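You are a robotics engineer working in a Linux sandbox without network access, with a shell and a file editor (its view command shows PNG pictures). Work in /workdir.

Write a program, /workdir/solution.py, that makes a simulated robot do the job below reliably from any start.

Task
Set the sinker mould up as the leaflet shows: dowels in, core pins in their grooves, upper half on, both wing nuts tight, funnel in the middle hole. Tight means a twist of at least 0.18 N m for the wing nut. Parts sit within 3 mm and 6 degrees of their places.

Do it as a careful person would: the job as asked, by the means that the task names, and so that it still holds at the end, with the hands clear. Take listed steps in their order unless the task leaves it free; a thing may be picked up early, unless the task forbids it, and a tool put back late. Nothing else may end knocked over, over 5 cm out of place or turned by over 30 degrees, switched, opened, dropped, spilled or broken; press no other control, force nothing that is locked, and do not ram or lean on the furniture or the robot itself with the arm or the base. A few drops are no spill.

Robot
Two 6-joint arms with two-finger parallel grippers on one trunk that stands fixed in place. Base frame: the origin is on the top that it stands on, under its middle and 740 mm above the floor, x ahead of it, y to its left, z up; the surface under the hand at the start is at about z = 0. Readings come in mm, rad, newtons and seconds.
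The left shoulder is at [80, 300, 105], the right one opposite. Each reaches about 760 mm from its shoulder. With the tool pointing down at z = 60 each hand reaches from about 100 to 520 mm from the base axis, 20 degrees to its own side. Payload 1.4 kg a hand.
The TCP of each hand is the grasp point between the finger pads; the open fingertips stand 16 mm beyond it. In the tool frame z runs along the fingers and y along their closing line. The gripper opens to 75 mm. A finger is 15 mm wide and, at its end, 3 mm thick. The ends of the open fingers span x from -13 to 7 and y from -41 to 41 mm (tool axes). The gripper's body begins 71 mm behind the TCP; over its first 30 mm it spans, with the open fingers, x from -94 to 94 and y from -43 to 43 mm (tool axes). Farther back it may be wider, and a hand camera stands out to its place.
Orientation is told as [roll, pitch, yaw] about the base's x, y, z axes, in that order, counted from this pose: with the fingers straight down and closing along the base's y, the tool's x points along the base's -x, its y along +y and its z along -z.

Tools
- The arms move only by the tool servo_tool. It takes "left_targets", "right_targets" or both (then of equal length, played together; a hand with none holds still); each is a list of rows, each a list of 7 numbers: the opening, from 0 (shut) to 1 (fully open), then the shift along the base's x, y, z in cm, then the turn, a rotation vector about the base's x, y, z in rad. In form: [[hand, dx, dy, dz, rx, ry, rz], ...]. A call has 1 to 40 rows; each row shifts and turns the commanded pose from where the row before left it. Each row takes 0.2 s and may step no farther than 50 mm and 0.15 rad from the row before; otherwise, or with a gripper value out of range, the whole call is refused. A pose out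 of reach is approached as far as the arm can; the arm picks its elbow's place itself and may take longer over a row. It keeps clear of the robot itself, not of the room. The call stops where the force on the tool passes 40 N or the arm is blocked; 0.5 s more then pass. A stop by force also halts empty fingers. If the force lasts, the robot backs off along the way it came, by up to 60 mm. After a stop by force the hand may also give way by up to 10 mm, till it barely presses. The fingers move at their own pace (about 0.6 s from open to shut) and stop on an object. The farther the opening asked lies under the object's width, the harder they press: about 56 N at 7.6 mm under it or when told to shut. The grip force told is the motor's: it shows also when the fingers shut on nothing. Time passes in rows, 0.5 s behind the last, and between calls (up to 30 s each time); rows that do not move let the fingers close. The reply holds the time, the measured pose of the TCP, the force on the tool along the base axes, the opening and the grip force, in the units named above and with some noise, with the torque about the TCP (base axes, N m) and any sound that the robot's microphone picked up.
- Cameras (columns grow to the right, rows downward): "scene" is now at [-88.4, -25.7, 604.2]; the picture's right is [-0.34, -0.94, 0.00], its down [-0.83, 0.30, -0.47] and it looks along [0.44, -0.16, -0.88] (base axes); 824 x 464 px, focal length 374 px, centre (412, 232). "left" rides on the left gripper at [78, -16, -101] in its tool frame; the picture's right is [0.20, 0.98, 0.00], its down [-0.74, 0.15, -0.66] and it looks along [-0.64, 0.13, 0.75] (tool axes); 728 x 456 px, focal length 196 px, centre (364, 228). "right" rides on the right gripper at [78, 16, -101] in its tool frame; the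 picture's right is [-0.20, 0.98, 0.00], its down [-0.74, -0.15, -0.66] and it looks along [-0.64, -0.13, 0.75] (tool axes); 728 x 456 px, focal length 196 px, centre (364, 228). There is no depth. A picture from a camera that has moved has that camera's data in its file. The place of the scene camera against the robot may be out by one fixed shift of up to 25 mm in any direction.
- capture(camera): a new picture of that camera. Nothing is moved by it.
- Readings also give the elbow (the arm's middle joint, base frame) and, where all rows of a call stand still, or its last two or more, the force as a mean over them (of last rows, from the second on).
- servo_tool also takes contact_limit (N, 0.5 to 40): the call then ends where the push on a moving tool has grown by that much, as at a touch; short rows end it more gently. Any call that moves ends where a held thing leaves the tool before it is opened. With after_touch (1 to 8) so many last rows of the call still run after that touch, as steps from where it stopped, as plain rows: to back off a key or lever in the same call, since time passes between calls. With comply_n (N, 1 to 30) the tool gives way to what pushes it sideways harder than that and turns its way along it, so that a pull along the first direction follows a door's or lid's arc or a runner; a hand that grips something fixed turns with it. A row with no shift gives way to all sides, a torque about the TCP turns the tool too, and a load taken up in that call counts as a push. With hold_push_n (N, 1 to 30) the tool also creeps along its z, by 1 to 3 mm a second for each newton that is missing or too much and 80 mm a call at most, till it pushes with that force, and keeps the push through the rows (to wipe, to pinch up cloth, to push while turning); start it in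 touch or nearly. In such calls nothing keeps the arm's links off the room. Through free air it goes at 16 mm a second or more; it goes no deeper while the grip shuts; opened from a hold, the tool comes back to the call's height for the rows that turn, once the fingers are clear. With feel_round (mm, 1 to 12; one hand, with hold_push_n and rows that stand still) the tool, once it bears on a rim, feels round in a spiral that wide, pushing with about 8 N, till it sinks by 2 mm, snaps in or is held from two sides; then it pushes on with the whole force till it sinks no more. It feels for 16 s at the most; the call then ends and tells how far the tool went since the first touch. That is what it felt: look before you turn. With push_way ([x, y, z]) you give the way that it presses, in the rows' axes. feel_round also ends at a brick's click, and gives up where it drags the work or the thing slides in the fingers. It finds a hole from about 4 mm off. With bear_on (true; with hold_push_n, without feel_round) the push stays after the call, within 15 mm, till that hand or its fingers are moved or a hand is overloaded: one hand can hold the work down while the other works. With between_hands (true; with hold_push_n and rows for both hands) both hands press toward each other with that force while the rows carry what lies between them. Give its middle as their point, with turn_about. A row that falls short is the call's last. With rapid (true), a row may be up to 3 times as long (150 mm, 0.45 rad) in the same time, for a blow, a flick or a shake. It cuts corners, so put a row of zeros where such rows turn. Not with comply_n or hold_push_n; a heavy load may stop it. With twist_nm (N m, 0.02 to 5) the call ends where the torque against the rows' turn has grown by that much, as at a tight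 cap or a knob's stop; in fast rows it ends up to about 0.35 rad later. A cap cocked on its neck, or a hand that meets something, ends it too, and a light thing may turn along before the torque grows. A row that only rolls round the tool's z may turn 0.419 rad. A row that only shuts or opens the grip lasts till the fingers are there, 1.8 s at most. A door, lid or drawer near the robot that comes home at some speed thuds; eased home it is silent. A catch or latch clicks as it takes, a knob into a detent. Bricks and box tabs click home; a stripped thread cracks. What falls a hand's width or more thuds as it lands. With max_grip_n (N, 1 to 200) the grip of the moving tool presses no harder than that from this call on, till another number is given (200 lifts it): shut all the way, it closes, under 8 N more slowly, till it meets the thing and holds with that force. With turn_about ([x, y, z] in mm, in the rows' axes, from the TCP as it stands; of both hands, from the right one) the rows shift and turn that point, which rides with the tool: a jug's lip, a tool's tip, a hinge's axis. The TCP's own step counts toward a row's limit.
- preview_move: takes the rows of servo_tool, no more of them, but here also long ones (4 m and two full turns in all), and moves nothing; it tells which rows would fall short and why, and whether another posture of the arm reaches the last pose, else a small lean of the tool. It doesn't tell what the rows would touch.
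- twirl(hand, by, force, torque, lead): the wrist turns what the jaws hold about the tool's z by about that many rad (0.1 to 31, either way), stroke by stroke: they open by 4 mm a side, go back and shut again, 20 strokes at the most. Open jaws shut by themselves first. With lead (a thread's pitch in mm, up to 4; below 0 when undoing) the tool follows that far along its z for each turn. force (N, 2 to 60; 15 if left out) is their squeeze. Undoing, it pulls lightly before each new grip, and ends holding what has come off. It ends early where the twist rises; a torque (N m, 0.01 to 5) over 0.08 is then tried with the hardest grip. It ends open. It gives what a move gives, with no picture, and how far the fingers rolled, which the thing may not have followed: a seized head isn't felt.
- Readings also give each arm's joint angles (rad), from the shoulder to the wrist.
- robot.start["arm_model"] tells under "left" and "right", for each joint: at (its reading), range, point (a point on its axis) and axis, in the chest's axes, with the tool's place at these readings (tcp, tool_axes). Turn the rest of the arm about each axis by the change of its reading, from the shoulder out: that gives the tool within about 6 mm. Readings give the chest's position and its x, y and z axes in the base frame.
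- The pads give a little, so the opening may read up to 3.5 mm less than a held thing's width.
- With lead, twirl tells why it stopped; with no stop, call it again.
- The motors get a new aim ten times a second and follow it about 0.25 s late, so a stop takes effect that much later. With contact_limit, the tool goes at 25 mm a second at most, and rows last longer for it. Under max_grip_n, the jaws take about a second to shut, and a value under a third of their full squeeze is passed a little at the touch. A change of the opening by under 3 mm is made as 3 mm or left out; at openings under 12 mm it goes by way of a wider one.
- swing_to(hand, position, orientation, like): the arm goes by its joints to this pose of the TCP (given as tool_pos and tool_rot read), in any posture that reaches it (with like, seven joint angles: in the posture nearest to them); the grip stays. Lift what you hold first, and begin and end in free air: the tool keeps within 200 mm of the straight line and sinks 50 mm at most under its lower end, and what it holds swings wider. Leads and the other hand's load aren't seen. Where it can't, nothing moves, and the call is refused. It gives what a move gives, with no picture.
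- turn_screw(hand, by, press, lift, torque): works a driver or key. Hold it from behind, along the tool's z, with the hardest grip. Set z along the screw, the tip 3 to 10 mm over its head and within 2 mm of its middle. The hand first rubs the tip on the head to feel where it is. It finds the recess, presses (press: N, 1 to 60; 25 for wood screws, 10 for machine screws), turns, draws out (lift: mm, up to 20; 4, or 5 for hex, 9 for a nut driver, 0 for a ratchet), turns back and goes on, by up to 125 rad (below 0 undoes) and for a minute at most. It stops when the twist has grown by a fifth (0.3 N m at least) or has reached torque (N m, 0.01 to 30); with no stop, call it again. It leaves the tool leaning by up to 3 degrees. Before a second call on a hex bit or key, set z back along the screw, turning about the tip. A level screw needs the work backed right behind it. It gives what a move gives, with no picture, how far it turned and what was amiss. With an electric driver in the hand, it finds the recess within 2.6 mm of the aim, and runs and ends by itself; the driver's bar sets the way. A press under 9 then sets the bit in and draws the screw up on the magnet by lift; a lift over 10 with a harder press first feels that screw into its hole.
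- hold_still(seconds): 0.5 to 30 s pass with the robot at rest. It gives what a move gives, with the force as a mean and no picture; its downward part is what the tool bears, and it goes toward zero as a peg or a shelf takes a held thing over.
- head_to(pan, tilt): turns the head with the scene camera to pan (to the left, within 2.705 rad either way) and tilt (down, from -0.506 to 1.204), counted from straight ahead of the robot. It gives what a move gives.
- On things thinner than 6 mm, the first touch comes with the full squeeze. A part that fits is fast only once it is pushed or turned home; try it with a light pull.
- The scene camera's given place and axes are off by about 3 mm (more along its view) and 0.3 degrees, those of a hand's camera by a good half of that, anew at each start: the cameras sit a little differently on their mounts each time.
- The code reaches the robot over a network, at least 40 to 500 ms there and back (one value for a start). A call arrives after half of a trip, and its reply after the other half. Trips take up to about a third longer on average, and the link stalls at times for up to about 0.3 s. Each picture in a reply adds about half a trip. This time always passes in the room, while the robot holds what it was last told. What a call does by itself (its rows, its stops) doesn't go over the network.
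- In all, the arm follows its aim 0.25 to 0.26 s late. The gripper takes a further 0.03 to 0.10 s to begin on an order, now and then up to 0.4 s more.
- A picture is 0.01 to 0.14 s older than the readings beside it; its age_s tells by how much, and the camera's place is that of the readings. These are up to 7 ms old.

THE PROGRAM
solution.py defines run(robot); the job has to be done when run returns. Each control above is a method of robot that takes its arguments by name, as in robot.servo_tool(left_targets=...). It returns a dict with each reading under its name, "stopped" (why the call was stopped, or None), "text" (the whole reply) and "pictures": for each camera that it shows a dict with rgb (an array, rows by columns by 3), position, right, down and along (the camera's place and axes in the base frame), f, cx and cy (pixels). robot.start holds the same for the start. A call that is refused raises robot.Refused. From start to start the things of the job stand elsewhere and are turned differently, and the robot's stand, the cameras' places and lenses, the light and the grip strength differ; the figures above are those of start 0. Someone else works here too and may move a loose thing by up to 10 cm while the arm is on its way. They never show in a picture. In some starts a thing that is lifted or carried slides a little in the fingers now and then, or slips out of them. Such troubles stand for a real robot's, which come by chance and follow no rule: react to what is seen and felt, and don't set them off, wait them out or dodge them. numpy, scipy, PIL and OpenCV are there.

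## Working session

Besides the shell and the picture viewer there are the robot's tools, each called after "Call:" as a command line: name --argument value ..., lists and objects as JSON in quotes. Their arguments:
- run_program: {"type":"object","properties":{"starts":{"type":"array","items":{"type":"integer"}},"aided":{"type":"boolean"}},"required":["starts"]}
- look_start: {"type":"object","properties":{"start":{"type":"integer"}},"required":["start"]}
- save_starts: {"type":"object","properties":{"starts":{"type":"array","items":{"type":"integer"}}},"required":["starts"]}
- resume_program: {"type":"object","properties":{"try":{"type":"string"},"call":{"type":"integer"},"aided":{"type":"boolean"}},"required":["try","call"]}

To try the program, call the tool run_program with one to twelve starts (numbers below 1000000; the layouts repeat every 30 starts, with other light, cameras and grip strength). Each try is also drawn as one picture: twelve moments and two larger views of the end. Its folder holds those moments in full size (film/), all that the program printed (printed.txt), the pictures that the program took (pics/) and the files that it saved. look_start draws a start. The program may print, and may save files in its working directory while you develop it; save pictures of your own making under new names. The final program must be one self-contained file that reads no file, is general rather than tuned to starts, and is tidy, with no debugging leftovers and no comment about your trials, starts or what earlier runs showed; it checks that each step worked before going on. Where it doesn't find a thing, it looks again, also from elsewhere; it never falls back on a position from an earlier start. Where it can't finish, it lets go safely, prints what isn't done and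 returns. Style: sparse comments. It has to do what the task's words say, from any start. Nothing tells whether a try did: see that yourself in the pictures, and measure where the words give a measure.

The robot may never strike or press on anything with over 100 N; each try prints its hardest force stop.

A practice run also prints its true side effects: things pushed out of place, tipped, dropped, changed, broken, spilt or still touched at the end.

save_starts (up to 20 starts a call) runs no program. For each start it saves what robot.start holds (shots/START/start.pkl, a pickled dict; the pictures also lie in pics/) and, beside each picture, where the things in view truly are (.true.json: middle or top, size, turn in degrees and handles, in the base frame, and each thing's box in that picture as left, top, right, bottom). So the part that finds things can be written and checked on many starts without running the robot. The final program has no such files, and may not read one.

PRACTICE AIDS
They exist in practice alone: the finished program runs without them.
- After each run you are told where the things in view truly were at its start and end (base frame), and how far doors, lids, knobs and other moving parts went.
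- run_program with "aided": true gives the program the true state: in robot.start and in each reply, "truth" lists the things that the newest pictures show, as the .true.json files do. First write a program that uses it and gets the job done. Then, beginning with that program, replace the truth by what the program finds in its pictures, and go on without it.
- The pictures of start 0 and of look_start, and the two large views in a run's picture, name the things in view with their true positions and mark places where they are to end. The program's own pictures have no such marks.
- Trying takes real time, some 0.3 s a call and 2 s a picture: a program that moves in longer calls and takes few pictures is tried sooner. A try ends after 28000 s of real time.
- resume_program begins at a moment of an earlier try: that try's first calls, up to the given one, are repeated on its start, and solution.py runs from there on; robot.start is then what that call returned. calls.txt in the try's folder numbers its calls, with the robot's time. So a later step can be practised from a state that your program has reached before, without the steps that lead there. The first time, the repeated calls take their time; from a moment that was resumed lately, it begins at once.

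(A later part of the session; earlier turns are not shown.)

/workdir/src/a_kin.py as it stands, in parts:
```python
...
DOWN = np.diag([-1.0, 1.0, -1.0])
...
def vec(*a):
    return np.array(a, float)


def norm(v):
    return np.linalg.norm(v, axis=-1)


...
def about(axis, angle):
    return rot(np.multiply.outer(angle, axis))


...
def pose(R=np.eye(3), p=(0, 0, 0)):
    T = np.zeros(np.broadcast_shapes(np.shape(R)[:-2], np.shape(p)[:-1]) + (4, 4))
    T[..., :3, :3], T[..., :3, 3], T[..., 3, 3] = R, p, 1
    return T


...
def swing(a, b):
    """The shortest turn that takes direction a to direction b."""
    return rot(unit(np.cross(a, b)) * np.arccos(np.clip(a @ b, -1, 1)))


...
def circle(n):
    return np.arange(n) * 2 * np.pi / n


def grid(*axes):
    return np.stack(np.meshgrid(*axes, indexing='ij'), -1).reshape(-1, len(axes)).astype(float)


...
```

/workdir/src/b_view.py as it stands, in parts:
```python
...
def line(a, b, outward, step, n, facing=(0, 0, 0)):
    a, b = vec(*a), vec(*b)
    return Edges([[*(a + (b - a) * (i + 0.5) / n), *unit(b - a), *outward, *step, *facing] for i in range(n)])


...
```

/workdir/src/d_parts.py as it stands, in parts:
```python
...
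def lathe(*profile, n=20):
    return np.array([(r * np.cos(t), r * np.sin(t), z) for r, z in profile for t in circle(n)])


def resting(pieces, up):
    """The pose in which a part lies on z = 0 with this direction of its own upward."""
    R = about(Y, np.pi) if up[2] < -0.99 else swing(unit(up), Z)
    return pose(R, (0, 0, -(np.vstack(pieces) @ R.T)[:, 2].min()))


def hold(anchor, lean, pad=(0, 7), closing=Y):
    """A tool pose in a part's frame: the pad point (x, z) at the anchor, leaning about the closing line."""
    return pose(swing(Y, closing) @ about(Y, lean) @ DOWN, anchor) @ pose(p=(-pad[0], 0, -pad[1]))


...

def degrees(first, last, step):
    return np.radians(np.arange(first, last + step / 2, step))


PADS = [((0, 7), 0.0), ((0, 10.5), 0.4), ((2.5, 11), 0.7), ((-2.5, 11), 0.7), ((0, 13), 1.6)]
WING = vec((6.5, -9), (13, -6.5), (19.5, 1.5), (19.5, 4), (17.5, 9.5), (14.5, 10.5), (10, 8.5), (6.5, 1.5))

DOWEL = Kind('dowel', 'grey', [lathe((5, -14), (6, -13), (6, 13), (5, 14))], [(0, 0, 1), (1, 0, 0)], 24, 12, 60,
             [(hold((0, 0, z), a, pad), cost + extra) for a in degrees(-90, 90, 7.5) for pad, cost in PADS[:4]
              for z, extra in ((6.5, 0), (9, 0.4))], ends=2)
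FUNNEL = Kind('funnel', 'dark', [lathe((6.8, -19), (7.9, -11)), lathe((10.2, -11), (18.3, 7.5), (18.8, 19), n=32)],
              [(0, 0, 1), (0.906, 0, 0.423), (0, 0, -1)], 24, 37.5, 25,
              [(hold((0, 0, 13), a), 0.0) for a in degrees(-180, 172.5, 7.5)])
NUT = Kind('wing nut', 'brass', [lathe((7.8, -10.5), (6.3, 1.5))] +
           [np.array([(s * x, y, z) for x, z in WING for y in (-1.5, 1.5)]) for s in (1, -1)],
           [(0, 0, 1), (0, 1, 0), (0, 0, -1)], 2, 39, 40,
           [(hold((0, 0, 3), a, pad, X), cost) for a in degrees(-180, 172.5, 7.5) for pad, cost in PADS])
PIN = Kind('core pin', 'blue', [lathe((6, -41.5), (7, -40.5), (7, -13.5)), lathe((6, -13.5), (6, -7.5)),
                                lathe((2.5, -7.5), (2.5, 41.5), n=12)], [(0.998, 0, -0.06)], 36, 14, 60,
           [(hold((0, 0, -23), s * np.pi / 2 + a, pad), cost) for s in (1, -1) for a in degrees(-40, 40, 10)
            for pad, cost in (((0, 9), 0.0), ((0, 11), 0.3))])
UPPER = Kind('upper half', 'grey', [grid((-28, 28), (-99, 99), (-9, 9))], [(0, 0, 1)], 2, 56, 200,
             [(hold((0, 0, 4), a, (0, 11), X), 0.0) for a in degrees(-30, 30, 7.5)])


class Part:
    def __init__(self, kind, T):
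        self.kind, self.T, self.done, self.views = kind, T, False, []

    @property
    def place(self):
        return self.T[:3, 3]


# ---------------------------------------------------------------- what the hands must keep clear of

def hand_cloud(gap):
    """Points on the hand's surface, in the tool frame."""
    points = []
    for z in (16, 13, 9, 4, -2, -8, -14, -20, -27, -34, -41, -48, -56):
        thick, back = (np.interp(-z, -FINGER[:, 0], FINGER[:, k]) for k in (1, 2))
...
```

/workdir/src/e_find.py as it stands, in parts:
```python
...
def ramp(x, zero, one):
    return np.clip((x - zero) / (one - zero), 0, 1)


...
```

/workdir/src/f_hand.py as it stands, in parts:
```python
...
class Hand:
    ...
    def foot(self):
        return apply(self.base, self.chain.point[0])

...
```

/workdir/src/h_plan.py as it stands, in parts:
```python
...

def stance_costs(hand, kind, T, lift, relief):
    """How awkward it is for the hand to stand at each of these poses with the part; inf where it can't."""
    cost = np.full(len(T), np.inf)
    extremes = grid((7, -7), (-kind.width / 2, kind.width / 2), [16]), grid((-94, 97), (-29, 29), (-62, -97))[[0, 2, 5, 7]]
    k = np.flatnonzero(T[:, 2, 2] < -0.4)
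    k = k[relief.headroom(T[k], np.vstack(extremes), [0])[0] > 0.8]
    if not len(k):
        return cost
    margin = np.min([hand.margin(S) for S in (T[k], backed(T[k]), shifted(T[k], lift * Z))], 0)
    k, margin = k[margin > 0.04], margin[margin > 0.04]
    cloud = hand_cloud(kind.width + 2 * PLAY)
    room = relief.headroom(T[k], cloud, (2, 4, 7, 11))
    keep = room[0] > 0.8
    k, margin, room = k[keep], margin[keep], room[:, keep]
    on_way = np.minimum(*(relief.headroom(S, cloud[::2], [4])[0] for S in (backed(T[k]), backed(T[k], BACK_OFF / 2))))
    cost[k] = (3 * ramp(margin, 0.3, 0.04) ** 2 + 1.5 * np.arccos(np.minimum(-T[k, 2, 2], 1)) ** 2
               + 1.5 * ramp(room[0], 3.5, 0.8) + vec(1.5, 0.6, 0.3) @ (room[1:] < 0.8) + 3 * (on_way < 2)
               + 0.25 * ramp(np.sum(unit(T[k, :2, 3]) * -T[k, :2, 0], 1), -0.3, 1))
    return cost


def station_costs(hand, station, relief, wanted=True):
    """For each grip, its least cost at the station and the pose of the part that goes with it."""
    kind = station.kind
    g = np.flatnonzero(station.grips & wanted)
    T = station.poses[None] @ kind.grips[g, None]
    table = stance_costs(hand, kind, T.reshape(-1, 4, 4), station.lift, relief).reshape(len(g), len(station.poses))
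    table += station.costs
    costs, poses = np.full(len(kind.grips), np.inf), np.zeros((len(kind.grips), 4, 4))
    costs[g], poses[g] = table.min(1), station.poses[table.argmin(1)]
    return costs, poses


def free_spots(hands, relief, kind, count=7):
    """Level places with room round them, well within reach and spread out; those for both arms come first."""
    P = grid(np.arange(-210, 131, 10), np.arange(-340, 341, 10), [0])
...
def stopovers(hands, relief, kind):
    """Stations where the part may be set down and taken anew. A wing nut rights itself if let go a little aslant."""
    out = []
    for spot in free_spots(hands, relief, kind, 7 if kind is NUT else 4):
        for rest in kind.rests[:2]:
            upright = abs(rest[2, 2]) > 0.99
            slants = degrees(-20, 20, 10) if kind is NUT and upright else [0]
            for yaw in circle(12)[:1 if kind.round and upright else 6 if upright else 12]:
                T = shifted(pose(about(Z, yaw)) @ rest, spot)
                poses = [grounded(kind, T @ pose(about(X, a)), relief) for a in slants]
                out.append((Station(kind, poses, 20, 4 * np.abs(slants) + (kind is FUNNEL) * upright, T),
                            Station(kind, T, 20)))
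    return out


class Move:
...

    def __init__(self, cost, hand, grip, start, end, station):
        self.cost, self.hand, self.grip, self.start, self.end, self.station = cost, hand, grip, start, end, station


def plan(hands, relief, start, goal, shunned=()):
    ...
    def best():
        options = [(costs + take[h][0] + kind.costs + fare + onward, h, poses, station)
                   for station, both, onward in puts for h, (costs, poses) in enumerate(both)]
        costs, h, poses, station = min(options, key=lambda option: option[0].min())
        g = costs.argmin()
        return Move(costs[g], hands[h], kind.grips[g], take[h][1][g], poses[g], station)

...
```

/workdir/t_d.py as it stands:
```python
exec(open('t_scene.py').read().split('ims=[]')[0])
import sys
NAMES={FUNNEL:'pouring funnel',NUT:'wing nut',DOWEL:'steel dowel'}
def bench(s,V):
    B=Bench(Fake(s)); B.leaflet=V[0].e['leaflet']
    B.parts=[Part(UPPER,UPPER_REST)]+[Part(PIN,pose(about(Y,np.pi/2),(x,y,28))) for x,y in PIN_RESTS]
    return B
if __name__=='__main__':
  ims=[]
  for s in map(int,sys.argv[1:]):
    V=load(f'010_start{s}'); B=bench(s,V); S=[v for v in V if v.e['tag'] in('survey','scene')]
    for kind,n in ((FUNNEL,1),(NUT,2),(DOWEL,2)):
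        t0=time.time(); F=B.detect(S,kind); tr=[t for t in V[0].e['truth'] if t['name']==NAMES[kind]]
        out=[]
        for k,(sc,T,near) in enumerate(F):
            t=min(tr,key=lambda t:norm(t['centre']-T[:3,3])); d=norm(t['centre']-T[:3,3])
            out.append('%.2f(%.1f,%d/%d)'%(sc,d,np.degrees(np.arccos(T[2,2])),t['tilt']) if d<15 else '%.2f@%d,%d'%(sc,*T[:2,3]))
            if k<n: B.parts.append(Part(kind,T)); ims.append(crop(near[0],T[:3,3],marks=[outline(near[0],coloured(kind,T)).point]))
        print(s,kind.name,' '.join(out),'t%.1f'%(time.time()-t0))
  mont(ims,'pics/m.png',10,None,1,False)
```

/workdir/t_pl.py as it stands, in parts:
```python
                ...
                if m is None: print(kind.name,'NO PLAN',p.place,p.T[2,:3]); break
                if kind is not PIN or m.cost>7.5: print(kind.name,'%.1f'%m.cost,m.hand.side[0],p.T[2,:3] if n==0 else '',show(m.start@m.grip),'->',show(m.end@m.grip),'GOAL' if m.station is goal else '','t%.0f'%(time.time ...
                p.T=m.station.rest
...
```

```bash
cd /workdir && python3 - <<'E'
s=open('/workdir/src/d_parts.py').read()
a=s.index('def hold(');b=s.index('class Part:')
s=s[:a]+'''def degrees(first, last, step):
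    return np.radians(np.arange(first, last + step / 2, step))


def grips(anchor, closing, width, leans, pads, cost=0.0):
    """Tool poses in a part's frame, with a point (x, z) of the pad at the anchor, leaning about the closing line."""
    return [(pose(swing(Y, closing) @ about(Y, lean) @ DOWN, anchor) @ pose(p=(-x, 0, -z)), width, cost + extra)
            for lean in leans for x, z, extra in pads]


class Kind:
    """Convex pieces, resting poses, symmetries and grips of one sort of part."""

    def __init__(self, name, colour, pieces, ups, spins, force, holds, ends=1):
        self.name, self.colour, self.pieces, self.force = name, colour, pieces, force
        self.mistaken = ('grey', 'dark', 'blue') if colour in ('grey', 'dark') else (colour,)
        self.points = np.vstack(pieces)
        self.radius = norm(self.points).max()
        self.rests = [resting(pieces, vec(*up)) for up in ups]
        self.round = spins > 2
        self.alike = np.array([pose(about(X, a) @ about(Z, b)) for a in circle(ends) for b in circle(spins)])
        self.grips, self.widths, self.costs = (np.array(column) for column in zip(*holds))


PADS = [(0, 7, 0.0), (0, 10.5, 0.4), (2.5, 11, 0.7), (-2.5, 11, 0.7), (0, 12, 0.9), (4, 12.5, 1.5), (-4, 12.5, 1.5)]
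ALL_ROUND = degrees(-180, 172.5, 7.5)
EITHER_SIDE = np.r_[degrees(-120, -60, 15), degrees(60, 120, 15)]
WING = vec((6.5, -9), (13, -6.5), (19.5, 1.5), (19.5, 4), (17.5, 9.5), (14.5, 10.5), (10, 8.5), (6.5, 1.5))

DOWEL = Kind('dowel', 'grey', [lathe((5, -14), (6, -13), (6, 13), (5, 14))], [(0, 0, 1), (1, 0, 0)], 24, 60,
             grips((0, 0, 6.5), Y, 12, degrees(-90, 90, 7.5), PADS) +
             grips((0, 0, 9), Y, 12, degrees(-90, 90, 7.5), PADS, 0.4), ends=2)
FUNNEL = Kind('funnel', 'dark', [lathe((6.8, -19), (7.9, -11)), lathe((10.2, -11), (18.3, 7.5), (18.8, 19), n=32)],
              [(0, 0, 1), (0.906, 0, 0.423), (0, 0, -1)], 24, 25, grips((0, 0, 13), Y, 37.5, ALL_ROUND, PADS[:1]))
NUT = Kind('wing nut', 'brass', [lathe((7.8, -10.5), (6.3, 1.5))] +
           [np.array([(s * x, y, z) for x, z in WING for y in (-1.5, 1.5)]) for s in (1, -1)],
           [(0, 0, 1), (0, 1, 0), (0, 0, -1)], 2, 40,
           grips((0, 0, 3), X, 39, ALL_ROUND, PADS[:5]) +
           grips((0, 0, -4.5), X, 14, np.radians([-100, -90, -80, 80, 90, 100]), [(0, 17.5, 0)], 2.0) +
           grips((0, 0, -1.5), Z, 19, EITHER_SIDE + np.pi / 2, PADS[1:2], 2.5) +
           grips((0, 0, -4), Y, 14, np.r_[degrees(-30, 30, 15), degrees(150, 210, 15)], [(0, 13, 0)], 2.0))
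PIN = Kind('core pin', 'blue', [lathe((6, -41.5), (7, -40.5), (7, -13.5)), lathe((6, -13.5), (6, -7.5)),
                                lathe((2.5, -7.5), (2.5, 41.5), n=12)], [(0.998, 0, -0.06)], 36, 60,
           grips((0, 0, -23), Y, 14, np.r_[degrees(-130, -50, 10), degrees(50, 130, 10)], [(0, 9, 0), (0, 11, 0.3)]))
UPPER = Kind('upper half', 'grey', [grid((-28, 28), (-99, 99), (-9, 9))], [(0, 0, 1)], 2, 200,
             grips((0, 0, 4), X, 56, degrees(-30, 30, 7.5), [(0, 11, 0)]))


'''+s[b:]
open('/workdir/src/d_parts.py','w').write(s)
s=open('/workdir/src/h_plan.py').read()
s=s.replace("def stance_costs(hand, kind, T, lift, relief):","def stance_costs(hand, T, width, lift, relief):").replace("kind.width ","width ")
s=s.replace("-kind.width / 2","-width / 2")
s=s.replace('''    g = np.flatnonzero(station.grips & wanted)
    T = station.poses[None] @ kind.grips[g, None]
    table = stance_costs(hand, kind, T.reshape(-1, 4, 4), station.lift, relief).reshape(len(g), len(station.poses))
    table += station.costs
    costs, poses = np.full(len(kind.grips), np.inf), np.zeros((len(kind.grips), 4, 4))
    costs[g], poses[g] = table.min(1), station.poses[table.argmin(1)]
''','''    costs, poses = np.full(len(kind.grips), np.inf), np.zeros((len(kind.grips), 4, 4))
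    for width in np.unique(kind.widths[station.grips & wanted]):
        g = np.flatnonzero(station.grips & wanted & (kind.widths == width))
        T = (station.poses[None] @ kind.grips[g, None]).reshape(-1, 4, 4)
        table = stance_costs(hand, T, width, station.lift, relief).reshape(len(g), -1) + station.costs
        costs[g], poses[g] = table.min(1), station.poses[table.argmin(1)]
''')
s=s.replace("               + 0.25 * ramp(","               + ramp(norm(T[k, :2, 3] - hand.foot()[:2]), 380, 560) + 0.25 * ramp(")
s=s.replace("4 * np.abs(slants)","2.5 * np.abs(slants)")
s=s.replace('''    def __init__(self, cost, hand, grip, start, end, station):
        self.cost, self.hand, self.grip, self.start, self.end, self.station = cost, hand, grip, start, end, station''','''    def __init__(self, cost, hand, g, start, end, station):
        self.cost, self.hand, self.start, self.end, self.station = cost, hand, start, end, station
        self.grip, self.width = station.kind.grips[g], station.kind.widths[g]''')
s=s.replace("hands[h], kind.grips[g], take","hands[h], g, take")
open('/workdir/src/h_plan.py','w').write(s)
E
sed -i "s/m.hand.side\[0\],/m.hand.side[0],m.width,/; s/if kind is not PIN or m.cost>7.5/if m.cost>(9 if kind is PIN else 6.5)/" t_pl.py
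(python3 t_pl.py 0 3 9 12 13 15 > /tmp/a.txt & python3 t_pl.py 17 19 21 22 25 28 > /tmp/b.txt; wait); cat /tmp/a.txt /tmp/b.txt
```

```text
== start 0 [340. -10.]
dowel 14.5 r 12 [ 1. -0. -0.] -119,-292,18 y-88 p-29 r0 -> -55,-61,69 y-30 p59 r0 GOAL t1
wing nut 19.1 r 14 [0. 1. 0.] 21,-291,25 y-1 p0 r0 -> 72,-236,38 y59 p0 r0  t3
wing nut 13.0 r 39  64,-248,29 y59 p52 r0 -> 70,-248,34 y-89 p-37 r0  t1
wing nut 14.3 r 39 [-0.  1.  0.] -50,-236,29 y-25 p52 r0 -> 43,84,36 y-59 p-27 r0  t1
== start 3 [350.  50.]
wing nut 20.9 l 14 [0.36 0.93 0.11] -173,-148,24 y-86 p6 r21 -> -52,343,25 y-60 p0 r0  t3
wing nut 13.5 l 39  -47,335,18 y-60 p-22 r0 -> -200,-91,20 y-89 p47 r0  t1
wing nut NO PLAN [-157.15 -268.04    9.87] [-0.51  0.8   0.31]
== start 9 [340.  10.]
wing nut 13.2 r 39 [-0.  1. -0.] 76,-257,31 y94 p-22 r0 -> -27,-344,20 y30 p47 r0  t1
wing nut NO PLAN [ 158.27 -169.44    9.59] [0.42 0.86 0.28]
== start 12 [310.  -0.]
dowel 11.9 r 12 [ 1.  0. -0.] 75,-295,18 y88 p37 r0 -> -37,-78,71 y-59 p-52 r0 GOAL t1
wing nut 19.1 r 39 [-0.  1. -0.] 149,-88,32 y116 p0 r0 -> 69,-122,33 y90 p0 r0  t3
wing nut 13.0 r 39  69,-129,30 y90 p44 r0 -> 19,-334,24 y90 p-24 r0  t1
wing nut 14.6 r 39 [ 0.  1. -0.] 147,-244,31 y-90 p-22 r0 -> 50,231,34 y90 p47 r0  t1
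== start 13 [330.  -0.]
wing nut 19.9 r 14 [-0.37  0.92  0.13] 21,-290,25 y-38 p-7 r21 -> -197,-56,25 y59 p0 r0  t3
wing nut 13.4 r 39  -203,-66,18 y59 p37 r0 -> 60,-246,36 y-89 p-32 r0  t1
wing nut NO PLAN [ 103.36 -272.16   10.3 ] [0.47 0.82 0.34]
== start 15 [330.  -0.]
wing nut 20.1 l 14 [ 0.31  0.95 -0.01] 145,3,37 y-129 p0 r17 -> -200,-35,25 y-90 p0 r0  t3
wing nut 13.1 r 39  -200,-47,18 y90 p37 r0 -> 106,-346,23 y-119 p-32 r0  t1
wing nut NO PLAN [ 164.75 -208.18   10.47] [ 0.  0. -1.]
== start 17 [350.  40.]
wing nut 20.0 r 14 [-0.  1.  0.] 114,-135,38 y14 p10 r0 -> -199,-107,25 y90 p10 r0  t3
wing nut 13.4 r 39  -199,-96,19 y90 p-14 r0 -> 70,-249,33 y90 p55 r0  t2
wing nut NO PLAN [-153.08 -278.94    7.85] [-0.  1.  0.]
== start 19 [350.  10.]
wing nut 13.6 r 39 [ 0.  1. -0.] 130,-241,29 y61 p52 r0 -> 50,-248,34 y-89 p-37 r0  t1
wing nut 20.0 r 14 [-0.38  0.91  0.15] 64,-290,24 y-47 p-8 r22 -> 59,-235,38 y90 p0 r0  t3
wing nut 13.2 r 39  59,-247,31 y-90 p-37 r0 -> -199,31,21 y90 p42 r0  t1
== start 21 [ 350. -110.]
wing nut NO PLAN [173.5  20.7   5.4] [0.25 0.96 0.09]
== start 22 [340. -10.]
wing nut 13.5 r 39 [ 0.  1. -0.] -6,-163,32 y-37 p-15 r0 -> 55,-248,33 y60 p55 r0  t1
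wing nut 12.5 r 39 [ 0. -0.  1.] -99,-282,24 y-107 p0 r0 -> -211,62,24 y120 p0 r0  t0
== start 25 [360.  50.]
wing nut 14.5 r 39 [-0.  1.  0.] 133,-56,31 y67 p37 r0 -> 60,-248,34 y-89 p-42 r0  t0
wing nut 19.9 r 14 [-0.51  0.79  0.33] 2,-283,24 y-43 p-11 r30 -> 59,-238,38 y90 p9 r0  t3
wing nut 13.1 r 39  59,-247,31 y-90 p-37 r0 -> -199,1,21 y90 p42 r0  t1
== start 28 [320.   0.]
wing nut 21.4 l 39 [ 0.  1. -0.] 149,35,32 y-136 p-7 r0 -> 109,341,19 y-60 p-7 r0  t3
wing nut 13.2 l 39  106,345,18 y119 p-29 r0 -> -200,57,22 y-89 p39 r0  t1
wing nut 18.0 r 39 [0. 1. 0.] 24,-290,19 y84 p-14 r0 -> -34,-198,33 y60 p55 r0  t2
wing nut 9.4 r 39  -30,-190,33 y60 p0 r0 -> -200,50,20 y120 p0 r0  t1
```

```bash
cd /workdir && ls && wc -l src/* && cat mk.sh && cat src/a_kin.py
```

```text
G.pkl
G2.pkl
__pycache__
ba0.py
ba1.py
ba2.py
dev_common.py
dev_exp1.py
dev_exp2.py
dev_exp3.py
dev_exp4.py
dev_exp5.py
em.py
fing.py
lib.py
mk.sh
mont.py
pics
reg.pkl
runs
shots
solution.py
src
src_old
start0
t_c.py
t_c2.py
t_d.py
t_d2.py
t_f.py
t_kin.py
t_p.py
t_pl.py
t_s2.py
t_s3.py
t_scene.py
t_sh.py
  154 src/a_kin.py
  225 src/b_view.py
   50 src/c_board.py
  129 src/d_parts.py
  175 src/e_find.py
  192 src/f_hand.py
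  204 src/g_bench.py
  143 src/h_plan.py
 1272 total
#!/bin/bash
cd /workdir; cat src/[a-y]_*.py "$@" > solution.py; python3 -m py_compile solution.py
"""Sets up the sinker mould: dowels, core pins, upper half, wing nuts, funnel."""
import cv2
import numpy as np
from scipy.spatial.transform import Rotation

X, Y, Z = np.eye(3)
DOWN = np.diag([-1.0, 1.0, -1.0])
JOINTS = [0, 1, 3, 4, 5, 6]


class Trouble(Exception):
    pass


# ---------------------------------------------------------------- poses (single or stacked 4 x 4, in mm)

def vec(*a):
    return np.array(a, float)


def norm(v):
    return np.linalg.norm(v, axis=-1)


def unit(v):
    return np.asarray(v, float) / (norm(v)[..., None] + 1e-12)


def rot(w):
    w = np.asarray(w, float)
    if w.ndim == 1:
        return cv2.Rodrigues(w)[0]
    return Rotation.from_rotvec(w.reshape(-1, 3)).as_matrix().reshape(w.shape + (3,))


def about(axis, angle):
    return rot(np.multiply.outer(angle, axis))


def rotvec(R):
    return Rotation.from_matrix(R[..., :3, :3]).as_rotvec()


def pose(R=np.eye(3), p=(0, 0, 0)):
    T = np.zeros(np.broadcast_shapes(np.shape(R)[:-2], np.shape(p)[:-1]) + (4, 4))
    T[..., :3, :3], T[..., :3, 3], T[..., 3, 3] = R, p, 1
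    return T


def inv(T):
    R = np.swapaxes(T[..., :3, :3], -1, -2)
    return pose(R, -(R @ T[..., :3, 3:])[..., 0])


def apply(T, P):
    P = np.asarray(P, float)
    shift = T[..., :3, 3] if P.ndim == 1 else T[..., None, :3, 3]
    return P @ np.swapaxes(T[..., :3, :3], -1, -2) + shift


def shifted(T, d):
    return pose(T[..., :3, :3], T[..., :3, 3] + d)


def nudged(T, e):
    """T shifted by e[:3] and turned about its own origin by e[3:], both in the outer axes."""
    return pose(rot(e[..., 3:6]) @ T[..., :3, :3], T[..., :3, 3] + e[..., :3])


def gap_to(A, B):
    """The nudge that takes pose A to pose B."""
    return np.concatenate([B[..., :3, 3] - A[..., :3, 3], rotvec(B @ inv(A))], -1)


def swing(a, b):
    """The shortest turn that takes direction a to direction b."""
    return rot(unit(np.cross(a, b)) * np.arccos(np.clip(a @ b, -1, 1)))


def wrap(a, period=2 * np.pi):
    return (a + period / 2) % period - period / 2


def circle(n):
    return np.arange(n) * 2 * np.pi / n


def grid(*axes):
    return np.stack(np.meshgrid(*axes, indexing='ij'), -1).reshape(-1, len(axes)).astype(float)


def hand_pose(p, yaw=0.0, pitch=0.0):
    """Fingers down, then pitched about the closing line and turned about the vertical."""
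    return pose(about(Z, yaw) @ about(Y, pitch) @ DOWN, p)


class Chain:
    """Kinematics of one arm: base turn, three parallel joints, wrist bend, wrist roll."""

    def __init__(self, model, chest):
        self.at = np.array(model['at'])[JOINTS]
        self.lo, self.hi = np.array(model['range'])[JOINTS].T
        self.point = apply(chest, np.array(model['point'])[JOINTS])
        self.axis = unit(np.array(model['axis'])[JOINTS]) @ chest[:3, :3].T
        self.tool = chest @ pose(Rotation.from_matrix(np.array(model['tool_axes']).T).as_matrix(), model['tcp'])
        straight = vec(0, 0, np.pi / 2, 0, np.pi / 2, 0)
        links = self.links(straight)
        self.point = np.array([apply(L, p) for L, p in zip(links, self.point)])
        self.axis = np.array([L[:3, :3] @ a for L, a in zip(links, self.axis)])
        self.tool, self.at = links[-1] @ self.tool, straight
        self.wrist = vec(self.point[4, 0], self.point[0, 1], self.point[5, 2])
        self.wrist_in_tool = apply(inv(self.tool), self.wrist)

    def links(self, q):
        T, out = np.eye(4), []
        for k, (a, p) in enumerate(zip(self.axis, self.point)):
            R = about(a, q[..., k] - self.at[k])
            T = T @ pose(R, p - R @ p)
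            out.append(T)
        return out

    def fk(self, q):
        return self.links(q)[-1] @ self.tool

    def jacobian(self, q):
        links = self.links(q)
        tcp = (links[-1] @ self.tool)[:3, 3]
        axes = np.array([L[:3, :3] @ a for L, a in zip(links, self.axis)])
        points = np.array([apply(L, p) for L, p in zip(links, self.point)])
        return np.vstack([np.cross(axes, tcp - points).T, axes.T])

    def ik(self, T):
        """Elbow-up joint angles for a tool pose; beyond the arm's length the elbow comes out straight."""
        w = apply(T, self.wrist_in_tool) - self.point[0]
        turn = np.arctan2(w[..., 1], w[..., 0])
        R = about(Z, -turn) @ T[..., :3, :3]
        pitch = wrap(np.arctan2(-R[..., 2, 2], R[..., 0, 2]))
        bend = np.arcsin(np.clip(R[..., 1, 2], -1, 1))
        rest = np.swapaxes(about(Y, pitch) @ about(Z, bend) @ self.tool[:3, :3], -1, -2) @ R
        roll = np.arctan2(rest[..., 1, 0], rest[..., 0, 0])
        w = np.stack([norm(w[..., :2]), 0 * turn, w[..., 2]], -1) + self.point[0]
        d = w - about(Y, pitch) @ (self.wrist - self.point[3]) - self.point[1]
        upper, fore = self.point[2] - self.point[1], self.point[3] - self.point[2]
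        a, b, c = (norm(v[..., ::2]) for v in (upper, fore, d))
        elbow = np.arccos(np.clip((c * c - a * a - b * b) / (2 * a * b), -1, 1))
        lean = np.arctan2(d[..., 0], d[..., 2]) - np.arctan2(b * np.sin(elbow), a + b * np.cos(elbow))
        q2 = lean - np.arctan2(upper[0], upper[2])
        q3 = lean + elbow - np.arctan2(fore[0], fore[2]) - q2
        return self.at + np.stack([turn * self.axis[0, 2], q2, q3, pitch - q2 - q3, bend * self.axis[4, 2],
                                   roll * np.sign(self.axis[5] @ self.tool[:3, 2])], -1)

    def margin(self, q):
        """How far (rad) the tightest joint is from its end; below 0 out of reach."""
        return np.minimum(np.minimum(q - self.lo, self.hi - q).min(-1), q[..., 2] - 0.55)
```

```bash
cd /workdir && cat src/b_view.py src/c_board.py
```

```text
# Colour steps (inside minus outside) that mark each kind of edge.
BRIGHT, DARK = vec(0.2, 0.4, 0.4), vec(-0.33, -0.33, -0.33)
METAL_ON_MAT, WOOD_ON_MAT, MAT_ON_WOOD, DARK_ON_MAT = vec(-0.3, 0.5, 0.6), vec(-0.3, 1.2, 0), vec(0.8, -1.6, 0.8), vec(-1, 0.5, 0)
MAT_COLOUR = vec(125, 72, 56)

# A finger in the tool frame, level by level: z, its thickness, and x of the edge away from the camera.
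FINGER = vec((14.6, 2.1, -7.0), (6.6, 3.6, -14.5), (-1.4, 5.1, -20.7), (-9.4, 6.3, -25.9), (-17.4, 9.0, -31.2),
             (-27.4, 13.3, -37.8), (-37.4, 17.4, -66.0), (-47.4, 21.6, -90.0), (-66.0, 25.0, -94.0))
FINGER_FRONT, PAD_GIVE = 6.55, 0.6


class Edges:
    """Points on edges with their tangents, outward directions and colour steps."""

    def __init__(self, rows=()):
        self.rows = np.array(rows, float).reshape(-1, 15)

    def __add__(self, other):
        return Edges(np.vstack([self.rows, other.rows]))

    def __getitem__(self, keep):
        return Edges(self.rows[keep])

    point = property(lambda self: self.rows[:, 0:3])
    tangent = property(lambda self: self.rows[:, 3:6])
    outward = property(lambda self: self.rows[:, 6:9])
    step = property(lambda self: self.rows[:, 9:12])
    facing = property(lambda self: self.rows[:, 12:15])

    def moved(self, T):
        rows = self.rows.copy()
        rows[:, :3] = apply(T, self.point)
        for k in (3, 6, 12):
            rows[:, k:k + 3] = rows[:, k:k + 3] @ T[:3, :3].T
        return Edges(rows)


def line(a, b, outward, step, n, facing=(0, 0, 0)):
    a, b = vec(*a), vec(*b)
    return Edges([[*(a + (b - a) * (i + 0.5) / n), *unit(b - a), *outward, *step, *facing] for i in range(n)])


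def rectangle(x0, x1, y0, y1, z, step, n, facing=0):
    """With facing 1 (-1) an edge counts only while its side face is seen (hidden)."""
    sides = [((x0, y0, z), (x0, y1, z), -X, n[1]), ((x1, y0, z), (x1, y1, z), X, n[1]),
             ((x0, y0, z), (x1, y0, z), -Y, n[0]), ((x0, y1, z), (x1, y1, z), Y, n[0])]
    return sum((line(a, b, out, step, k, out * facing) for a, b, out, k in sides), Edges())


def ellipse(centre, rx, ry, step, n=12, skip=2.0):
    rows = []
    for t in (np.arange(n) + 0.5) * 2 * np.pi / n:
        c, s = np.cos(t), np.sin(t)
        if abs(c) < skip:
            rows.append([*(vec(*centre) + (rx * c, ry * s, 0)), *unit((-rx * s, ry * c, 0)),
                         *unit((ry * c, rx * s, 0)), *step, 0, 0, 0])
    return Edges(rows)


def box(x0, x1, y0, y1, z0, z1, T=np.eye(4)):
    return T @ pose(p=((x0 + x1) / 2, (y0 + y1) / 2, (z0 + z1) / 2)), vec(x1 - x0, y1 - y0, z1 - z0) / 2


def blocked(eye, P, boxes):
    """Which points lie behind one of the boxes."""
    out = np.zeros(len(P), bool)
    for T, half in boxes:
        B = inv(T)
        o, d = apply(B, eye), (P - eye) @ B[:3, :3].T + 1e-9
        t0, t1 = (0.6 - half - o) / d, (half - 0.6 - o) / d
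        near, far = np.minimum(t0, t1).max(1), np.maximum(t0, t1).min(1)
        out |= (near < far) & (near < 1) & (far > 0)
    return out


def camera_pose(picture):
    R = np.array([picture['right'], picture['down'], picture['along']]).T
    return pose(Rotation.from_matrix(R).as_matrix(), picture['position'])


def sample(image, uv):
    flat = uv.reshape(-1, uv.shape[-2], 2).astype(np.float32)
    out = cv2.remap(image, flat[..., 0], flat[..., 1], cv2.INTER_LINEAR, borderMode=cv2.BORDER_REPLICATE)
    return out.reshape(uv.shape[:-1] + image.shape[2:])


class View:
    """A picture together with the pose T of its camera."""

    def __init__(self, picture, T):
        self.picture, self.rgb = picture, cv2.GaussianBlur(picture['rgb'].astype(np.float32), (0, 0), 0.6)
        self.f, self.centre = picture['f'], vec(picture['cx'] - 0.5, picture['cy'])
        self.size = vec(*self.rgb.shape[1::-1])
        self.T, self.tool, self.maps = T, None, {}
        self.hidden = np.zeros(self.rgb.shape[:2], np.uint8)

    def project(self, P, T=None):
        Q = apply(inv(self.T if T is None else T), P)
        return self.f * Q[..., :2] / np.maximum(Q[..., 2:], 1e-3) + self.centre

    def rays(self, uv):
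        d = (np.asarray(uv, float) - self.centre) / self.f
        return np.concatenate([d, np.ones_like(d[..., :1])], -1) @ self.T[:3, :3].T

    def on_plane(self, uv, z):
        d = self.rays(uv)
        return self.T[:3, 3] + d * (z - self.T[2, 3]) / np.minimum(d[..., 2:], -1e-3)

    def shows(self, P, border=3):
        uv = self.project(P)
        ok = np.all((uv > border) & (uv < self.size - 1 - border), axis=-1)
        ij = np.clip(uv, 0, self.size - 1).astype(int)
        return ok & (self.hidden[ij[..., 1], ij[..., 0]] == 0)

    def balance(self, spots, gains):
        """Scale the colours so that the mat has its own at these spots; with few in view, keep the old gains."""
        spots = spots[self.shows(spots)]
        if len(spots) > 60:
            colours = sample(self.rgb, self.project(spots))
            gains = MAT_COLOUR / np.median(colours[colours[:, 0] >= np.median(colours[:, 0]) * 0.85], axis=0)
        self.rgb *= np.float32(gains)
        return gains

    def fill(self, mask, P, value=1):
        Q = apply(inv(self.T), P)
        if (Q[:, 2] > 8).sum() >= 3:
            hull = cv2.convexHull(np.round(self.project(P[Q[:, 2] > 8]) * 16).astype(np.int32))
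            cv2.fillConvexPoly(mask, hull, value, shift=4)

    def hide_hand(self, tool, gap):
        self.tool, self.gap = tool, gap
        for s in (1, -1):
            for levels in (FINGER[:4], FINGER[3:6], FINGER[5:]):
                corners = [(x, s * (gap / 2 + PAD_GIVE + y), z) for z, thick, back in levels
                           for x, y in ((FINGER_FRONT, 0), (FINGER_FRONT, thick + max(0, -z - 30) / 8), (back, 0))]
                self.fill(self.hidden, apply(tool, corners))
        self.fill(self.hidden, apply(tool, [(x, y, z) for x in (-60, 12) for y in (-56, 56) for z in (-62, -200)]))
        self.hidden = cv2.dilate(self.hidden, np.ones((4, 4), np.uint8))

    def visible(self, edges, boxes=()):
        eye = self.T[:3, 3]
        keep = self.shows(edges.point) & (np.sum((eye - edges.point) * edges.facing, 1) >= 0)
        edges = edges[keep]
        return edges[~blocked(eye, edges.point, boxes)]

    def match(self, edges, reach, least=2.5, image=None):
        """Look across each edge for its colour step: gives points, image normals and found pixels."""
        uv = self.project(edges.point)
        along = self.project(edges.point + 0.2 * edges.tangent) - uv
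        along /= np.linalg.norm(along, axis=1, keepdims=True) + 1e-9
        normal = along[:, ::-1] * (1, -1)
        side = np.sum((self.project(edges.point + 0.2 * edges.outward) - uv) * normal, 1)
        normal *= np.where(side < 0, -1, 1)[:, None]
        if not len(uv):
            return edges.point, normal, uv
        s = np.arange(-reach - 1.5, reach + 1.6, 0.5)
        grid = uv[:, None] + s[:, None] * normal[:, None]
        image = self.rgb if image is None else image
        profile = sum(sample(image, grid + k * along[:, None]) for k in (-1, 0, 1)) / 3
        level = np.einsum('nsc,nc->ns', profile, edges.step) if profile.ndim == 3 else profile
        response, s = level[:, :-4] - level[:, 4:], s[2:-2]
        peak = (response[:, 1:-1] >= response[:, :-2]) & (response[:, 1:-1] > response[:, 2:])
        score = np.where(peak, np.minimum(response[:, 1:-1], 12 * least), 0) * np.exp(-(s[1:-1] / (reach + 1)) ** 2)
        k, i = score.argmax(1) + 1, np.arange(len(uv))
        a, b, c = response[i, k - 1], response[i, k], response[i, k + 1]
        found = uv + (s[k] + 0.25 * (a - c) / np.minimum(a - 2 * b + c, -1e-6))[:, None] * normal
        ij = np.clip(found, 0, self.size - 1).astype(int)
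        ok = (score.max(1) > 0) & (b > least) & (self.hidden[ij[:, 1], ij[:, 0]] == 0)
        return edges.point[ok], normal[ok], found[ok]

    def misfit(self, P, normal, found, about):
        """Pixel errors, and their change when the points are nudged about a centre."""
        Q = apply(inv(self.T), P)
        r = np.sum((self.f * Q[:, :2] / Q[:, 2:] + self.centre - found) * normal, 1)
        g = self.f / Q[:, 2:] * np.c_[normal, -np.sum(normal * Q[:, :2], 1) / Q[:, 2]] @ self.T[:3, :3].T
        return r, np.c_[g, np.cross(P - about, g)]


def robust_step(r, J, scale, info, offset, noise=0.7):
    """One weighted Gauss-Newton step with a prior of the given information, now off by offset."""
    w = np.maximum(1 - (r / scale) ** 2, 0) ** 2 / noise ** 2
    H = (J.T * w) @ J
    return -np.linalg.solve(H + info, (J.T * w) @ r + info @ offset), H


def register(view, edges, boxes, sigma=(4, 0.02), reaches=(7, 4, 2.5, 1.5)):
    """Move the view's camera till the edges fit. Gives the share that fits and the information."""
    start, info = view.T, np.diag(np.repeat(sigma, 3) ** -2.0)
    for reach in reaches:
        seen = view.visible(edges, boxes)
        found = view.match(seen, reach)
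        for scale in (1.5, 1.0, 0.7, 0.7):
            r, J = view.misfit(*found, view.T[:3, 3])
            e, H = robust_step(r, -J, max(scale * reach, 1.3), info, gap_to(start, view.T))
            view.T = nudged(view.T, e)
    good = int(np.sum(np.abs(r) < 1))
    return good, len(seen.rows), H


def search(view, edges, boxes, shift, turn, enough=0.8):
    """Register from many starting guesses and keep the best."""
    start, best = view.T, (-1, view.T)
    ways = [np.zeros(3), *np.eye(3), *-np.eye(3)]
    for e in (np.r_[shift * a, turn * b] for b in ways for a in ways):
        view.T = nudged(start, e)
        good, seen, _ = register(view, edges, boxes, (max(shift, 3), max(turn, 0.01)), (14, 9, 6, 4, 2.5, 1.5))
        if good > best[0]:
            best = (good, view.T)
        if good > 150 and good > enough * seen:
            break
    view.T = best[1]
    return register(view, edges, boxes, (10, 0.05), (3, 2, 1.5))


def finger_edges(gap):
    edges, y = Edges(), gap / 2 + PAD_GIVE
    for s in (1, -1):
        for k, ((z0, t0, b0), (z1, t1, b1)) in enumerate(zip(FINGER[:7], FINGER[1:8])):
            edges += line((FINGER_FRONT, s * (y + t0), z0), (FINGER_FRONT, s * (y + t1), z1), s * Y, DARK, 5)
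            if k < 5:
                edges += line((b0, s * y, z0), (b1, s * y, z1), -X, DARK, 5)
        edges += line((FINGER_FRONT, s * (y + 0.3), 14.6), (FINGER_FRONT, s * (y + 1.7), 14.6), Z, DARK, 3)
    return edges


# The casting board's own frame: origin on the table under its middle, x away from the robot, y to the left.
BOARD_TOP, MOULD_TOP, STUD_TOP, MOULD_X = 14.0, 52.0, 84.0, -60.0
DOWEL_HOLES = [vec(MOULD_X - 16 * s, 68 * s) for s in (-1, 1)]
STUDS = [vec(MOULD_X, 85 * s) for s in (-1, 1)]
GROOVES = [-49.5, -16.5, 16.5, 49.5]
PIN_RESTS = [(x, y) for x in (-73, 42) for y in (160, 210)]
UPPER_REST = pose(p=(65, 0, 30))
UPPER_SEAT = pose(p=(MOULD_X, 0, MOULD_TOP + 9))


def board_edges():
    edges = rectangle(-147, 147, -262, 262, 13.5, MAT_ON_WOOD, (50, 90))
    edges += rectangle(-125.9, -22.5, -117.4, 117.4, 29.7, DARK_ON_MAT, (20, 40), -1)
    edges += rectangle(-125.9, -22.5, -117.4, 117.4, 13.5, DARK_ON_MAT, (20, 40), 1)
    edges += rectangle(50, 100, -210, -160, 25.9, WOOD_ON_MAT, (12, 12))
    edges += ellipse((75, -185, 25.9), 8.5, 8.5, -WOOD_ON_MAT)
    edges += rectangle(-105, -65, -235, -145, 24, WOOD_ON_MAT, (10, 22))
    for y in (-165, -215):
        edges += ellipse((-85, y, 24), 6.6, 6.6, -WOOD_ON_MAT)
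    for y in (-165, -232):
        edges += ellipse((-5, y, 21.5), 3.2, 3.2, WOOD_ON_MAT, 8)
    return edges


def mould_edges():
    edges = rectangle(MOULD_X - 28.2, MOULD_X + 28.2, -99.2, 99.2, MOULD_TOP, BRIGHT, (14, 44))
    for y in GROOVES:
        edges += ellipse((-62, y, MOULD_TOP), 16.4, 9.3, DARK, 24, 0.9)
    return edges


def upper_edges(step=METAL_ON_MAT):
    edges = rectangle(-28.2, 28.2, -99.2, 99.2, 9, step, (14, 44)) + ellipse((0, 0, 9), 8.1, 8.1, DARK)
    for s in (1, -1):
        edges += ellipse((-16 * s, 68 * s, 9), 6.1, 6.1, DARK) + ellipse((0, 85 * s, 9), 4.3, 4.3, DARK)
    return edges


def fixture_boxes():
    boxes = [box(-150, 150, -265, 265, -20, 13.4), box(-126, -22, -118, 118, 0, 29.7),
             box(MOULD_X - 28, MOULD_X + 28, -99, 99, 0, MOULD_TOP), box(-122, -116, -64, 64, 0, 45),
             box(MOULD_X - 14, MOULD_X + 14, -116, 116, 0, 41),
             box(50, 100, -210, -160, 0, 25.9), box(-105, -65, -235, -145, 0, 24)]
    boxes += [box(x - 4, x + 4, y - 4, y + 4, MOULD_TOP, STUD_TOP) for x, y in STUDS]
    for x, y in PIN_RESTS:
        boxes += [box(x - 39, x - 33, y - 10.5, y + 10.5, 0, 28), box(x + 27.5, x + 33.5, y - 6, y + 6, 0, 28)]
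    boxes += [box(45, 85, y - 5, y + 5, 0, 21) for y in (-33, 33)]
    return boxes + [box(-8, -2, y - 3, y + 3, 0, 21.5) for y in (-165, -232)]
```

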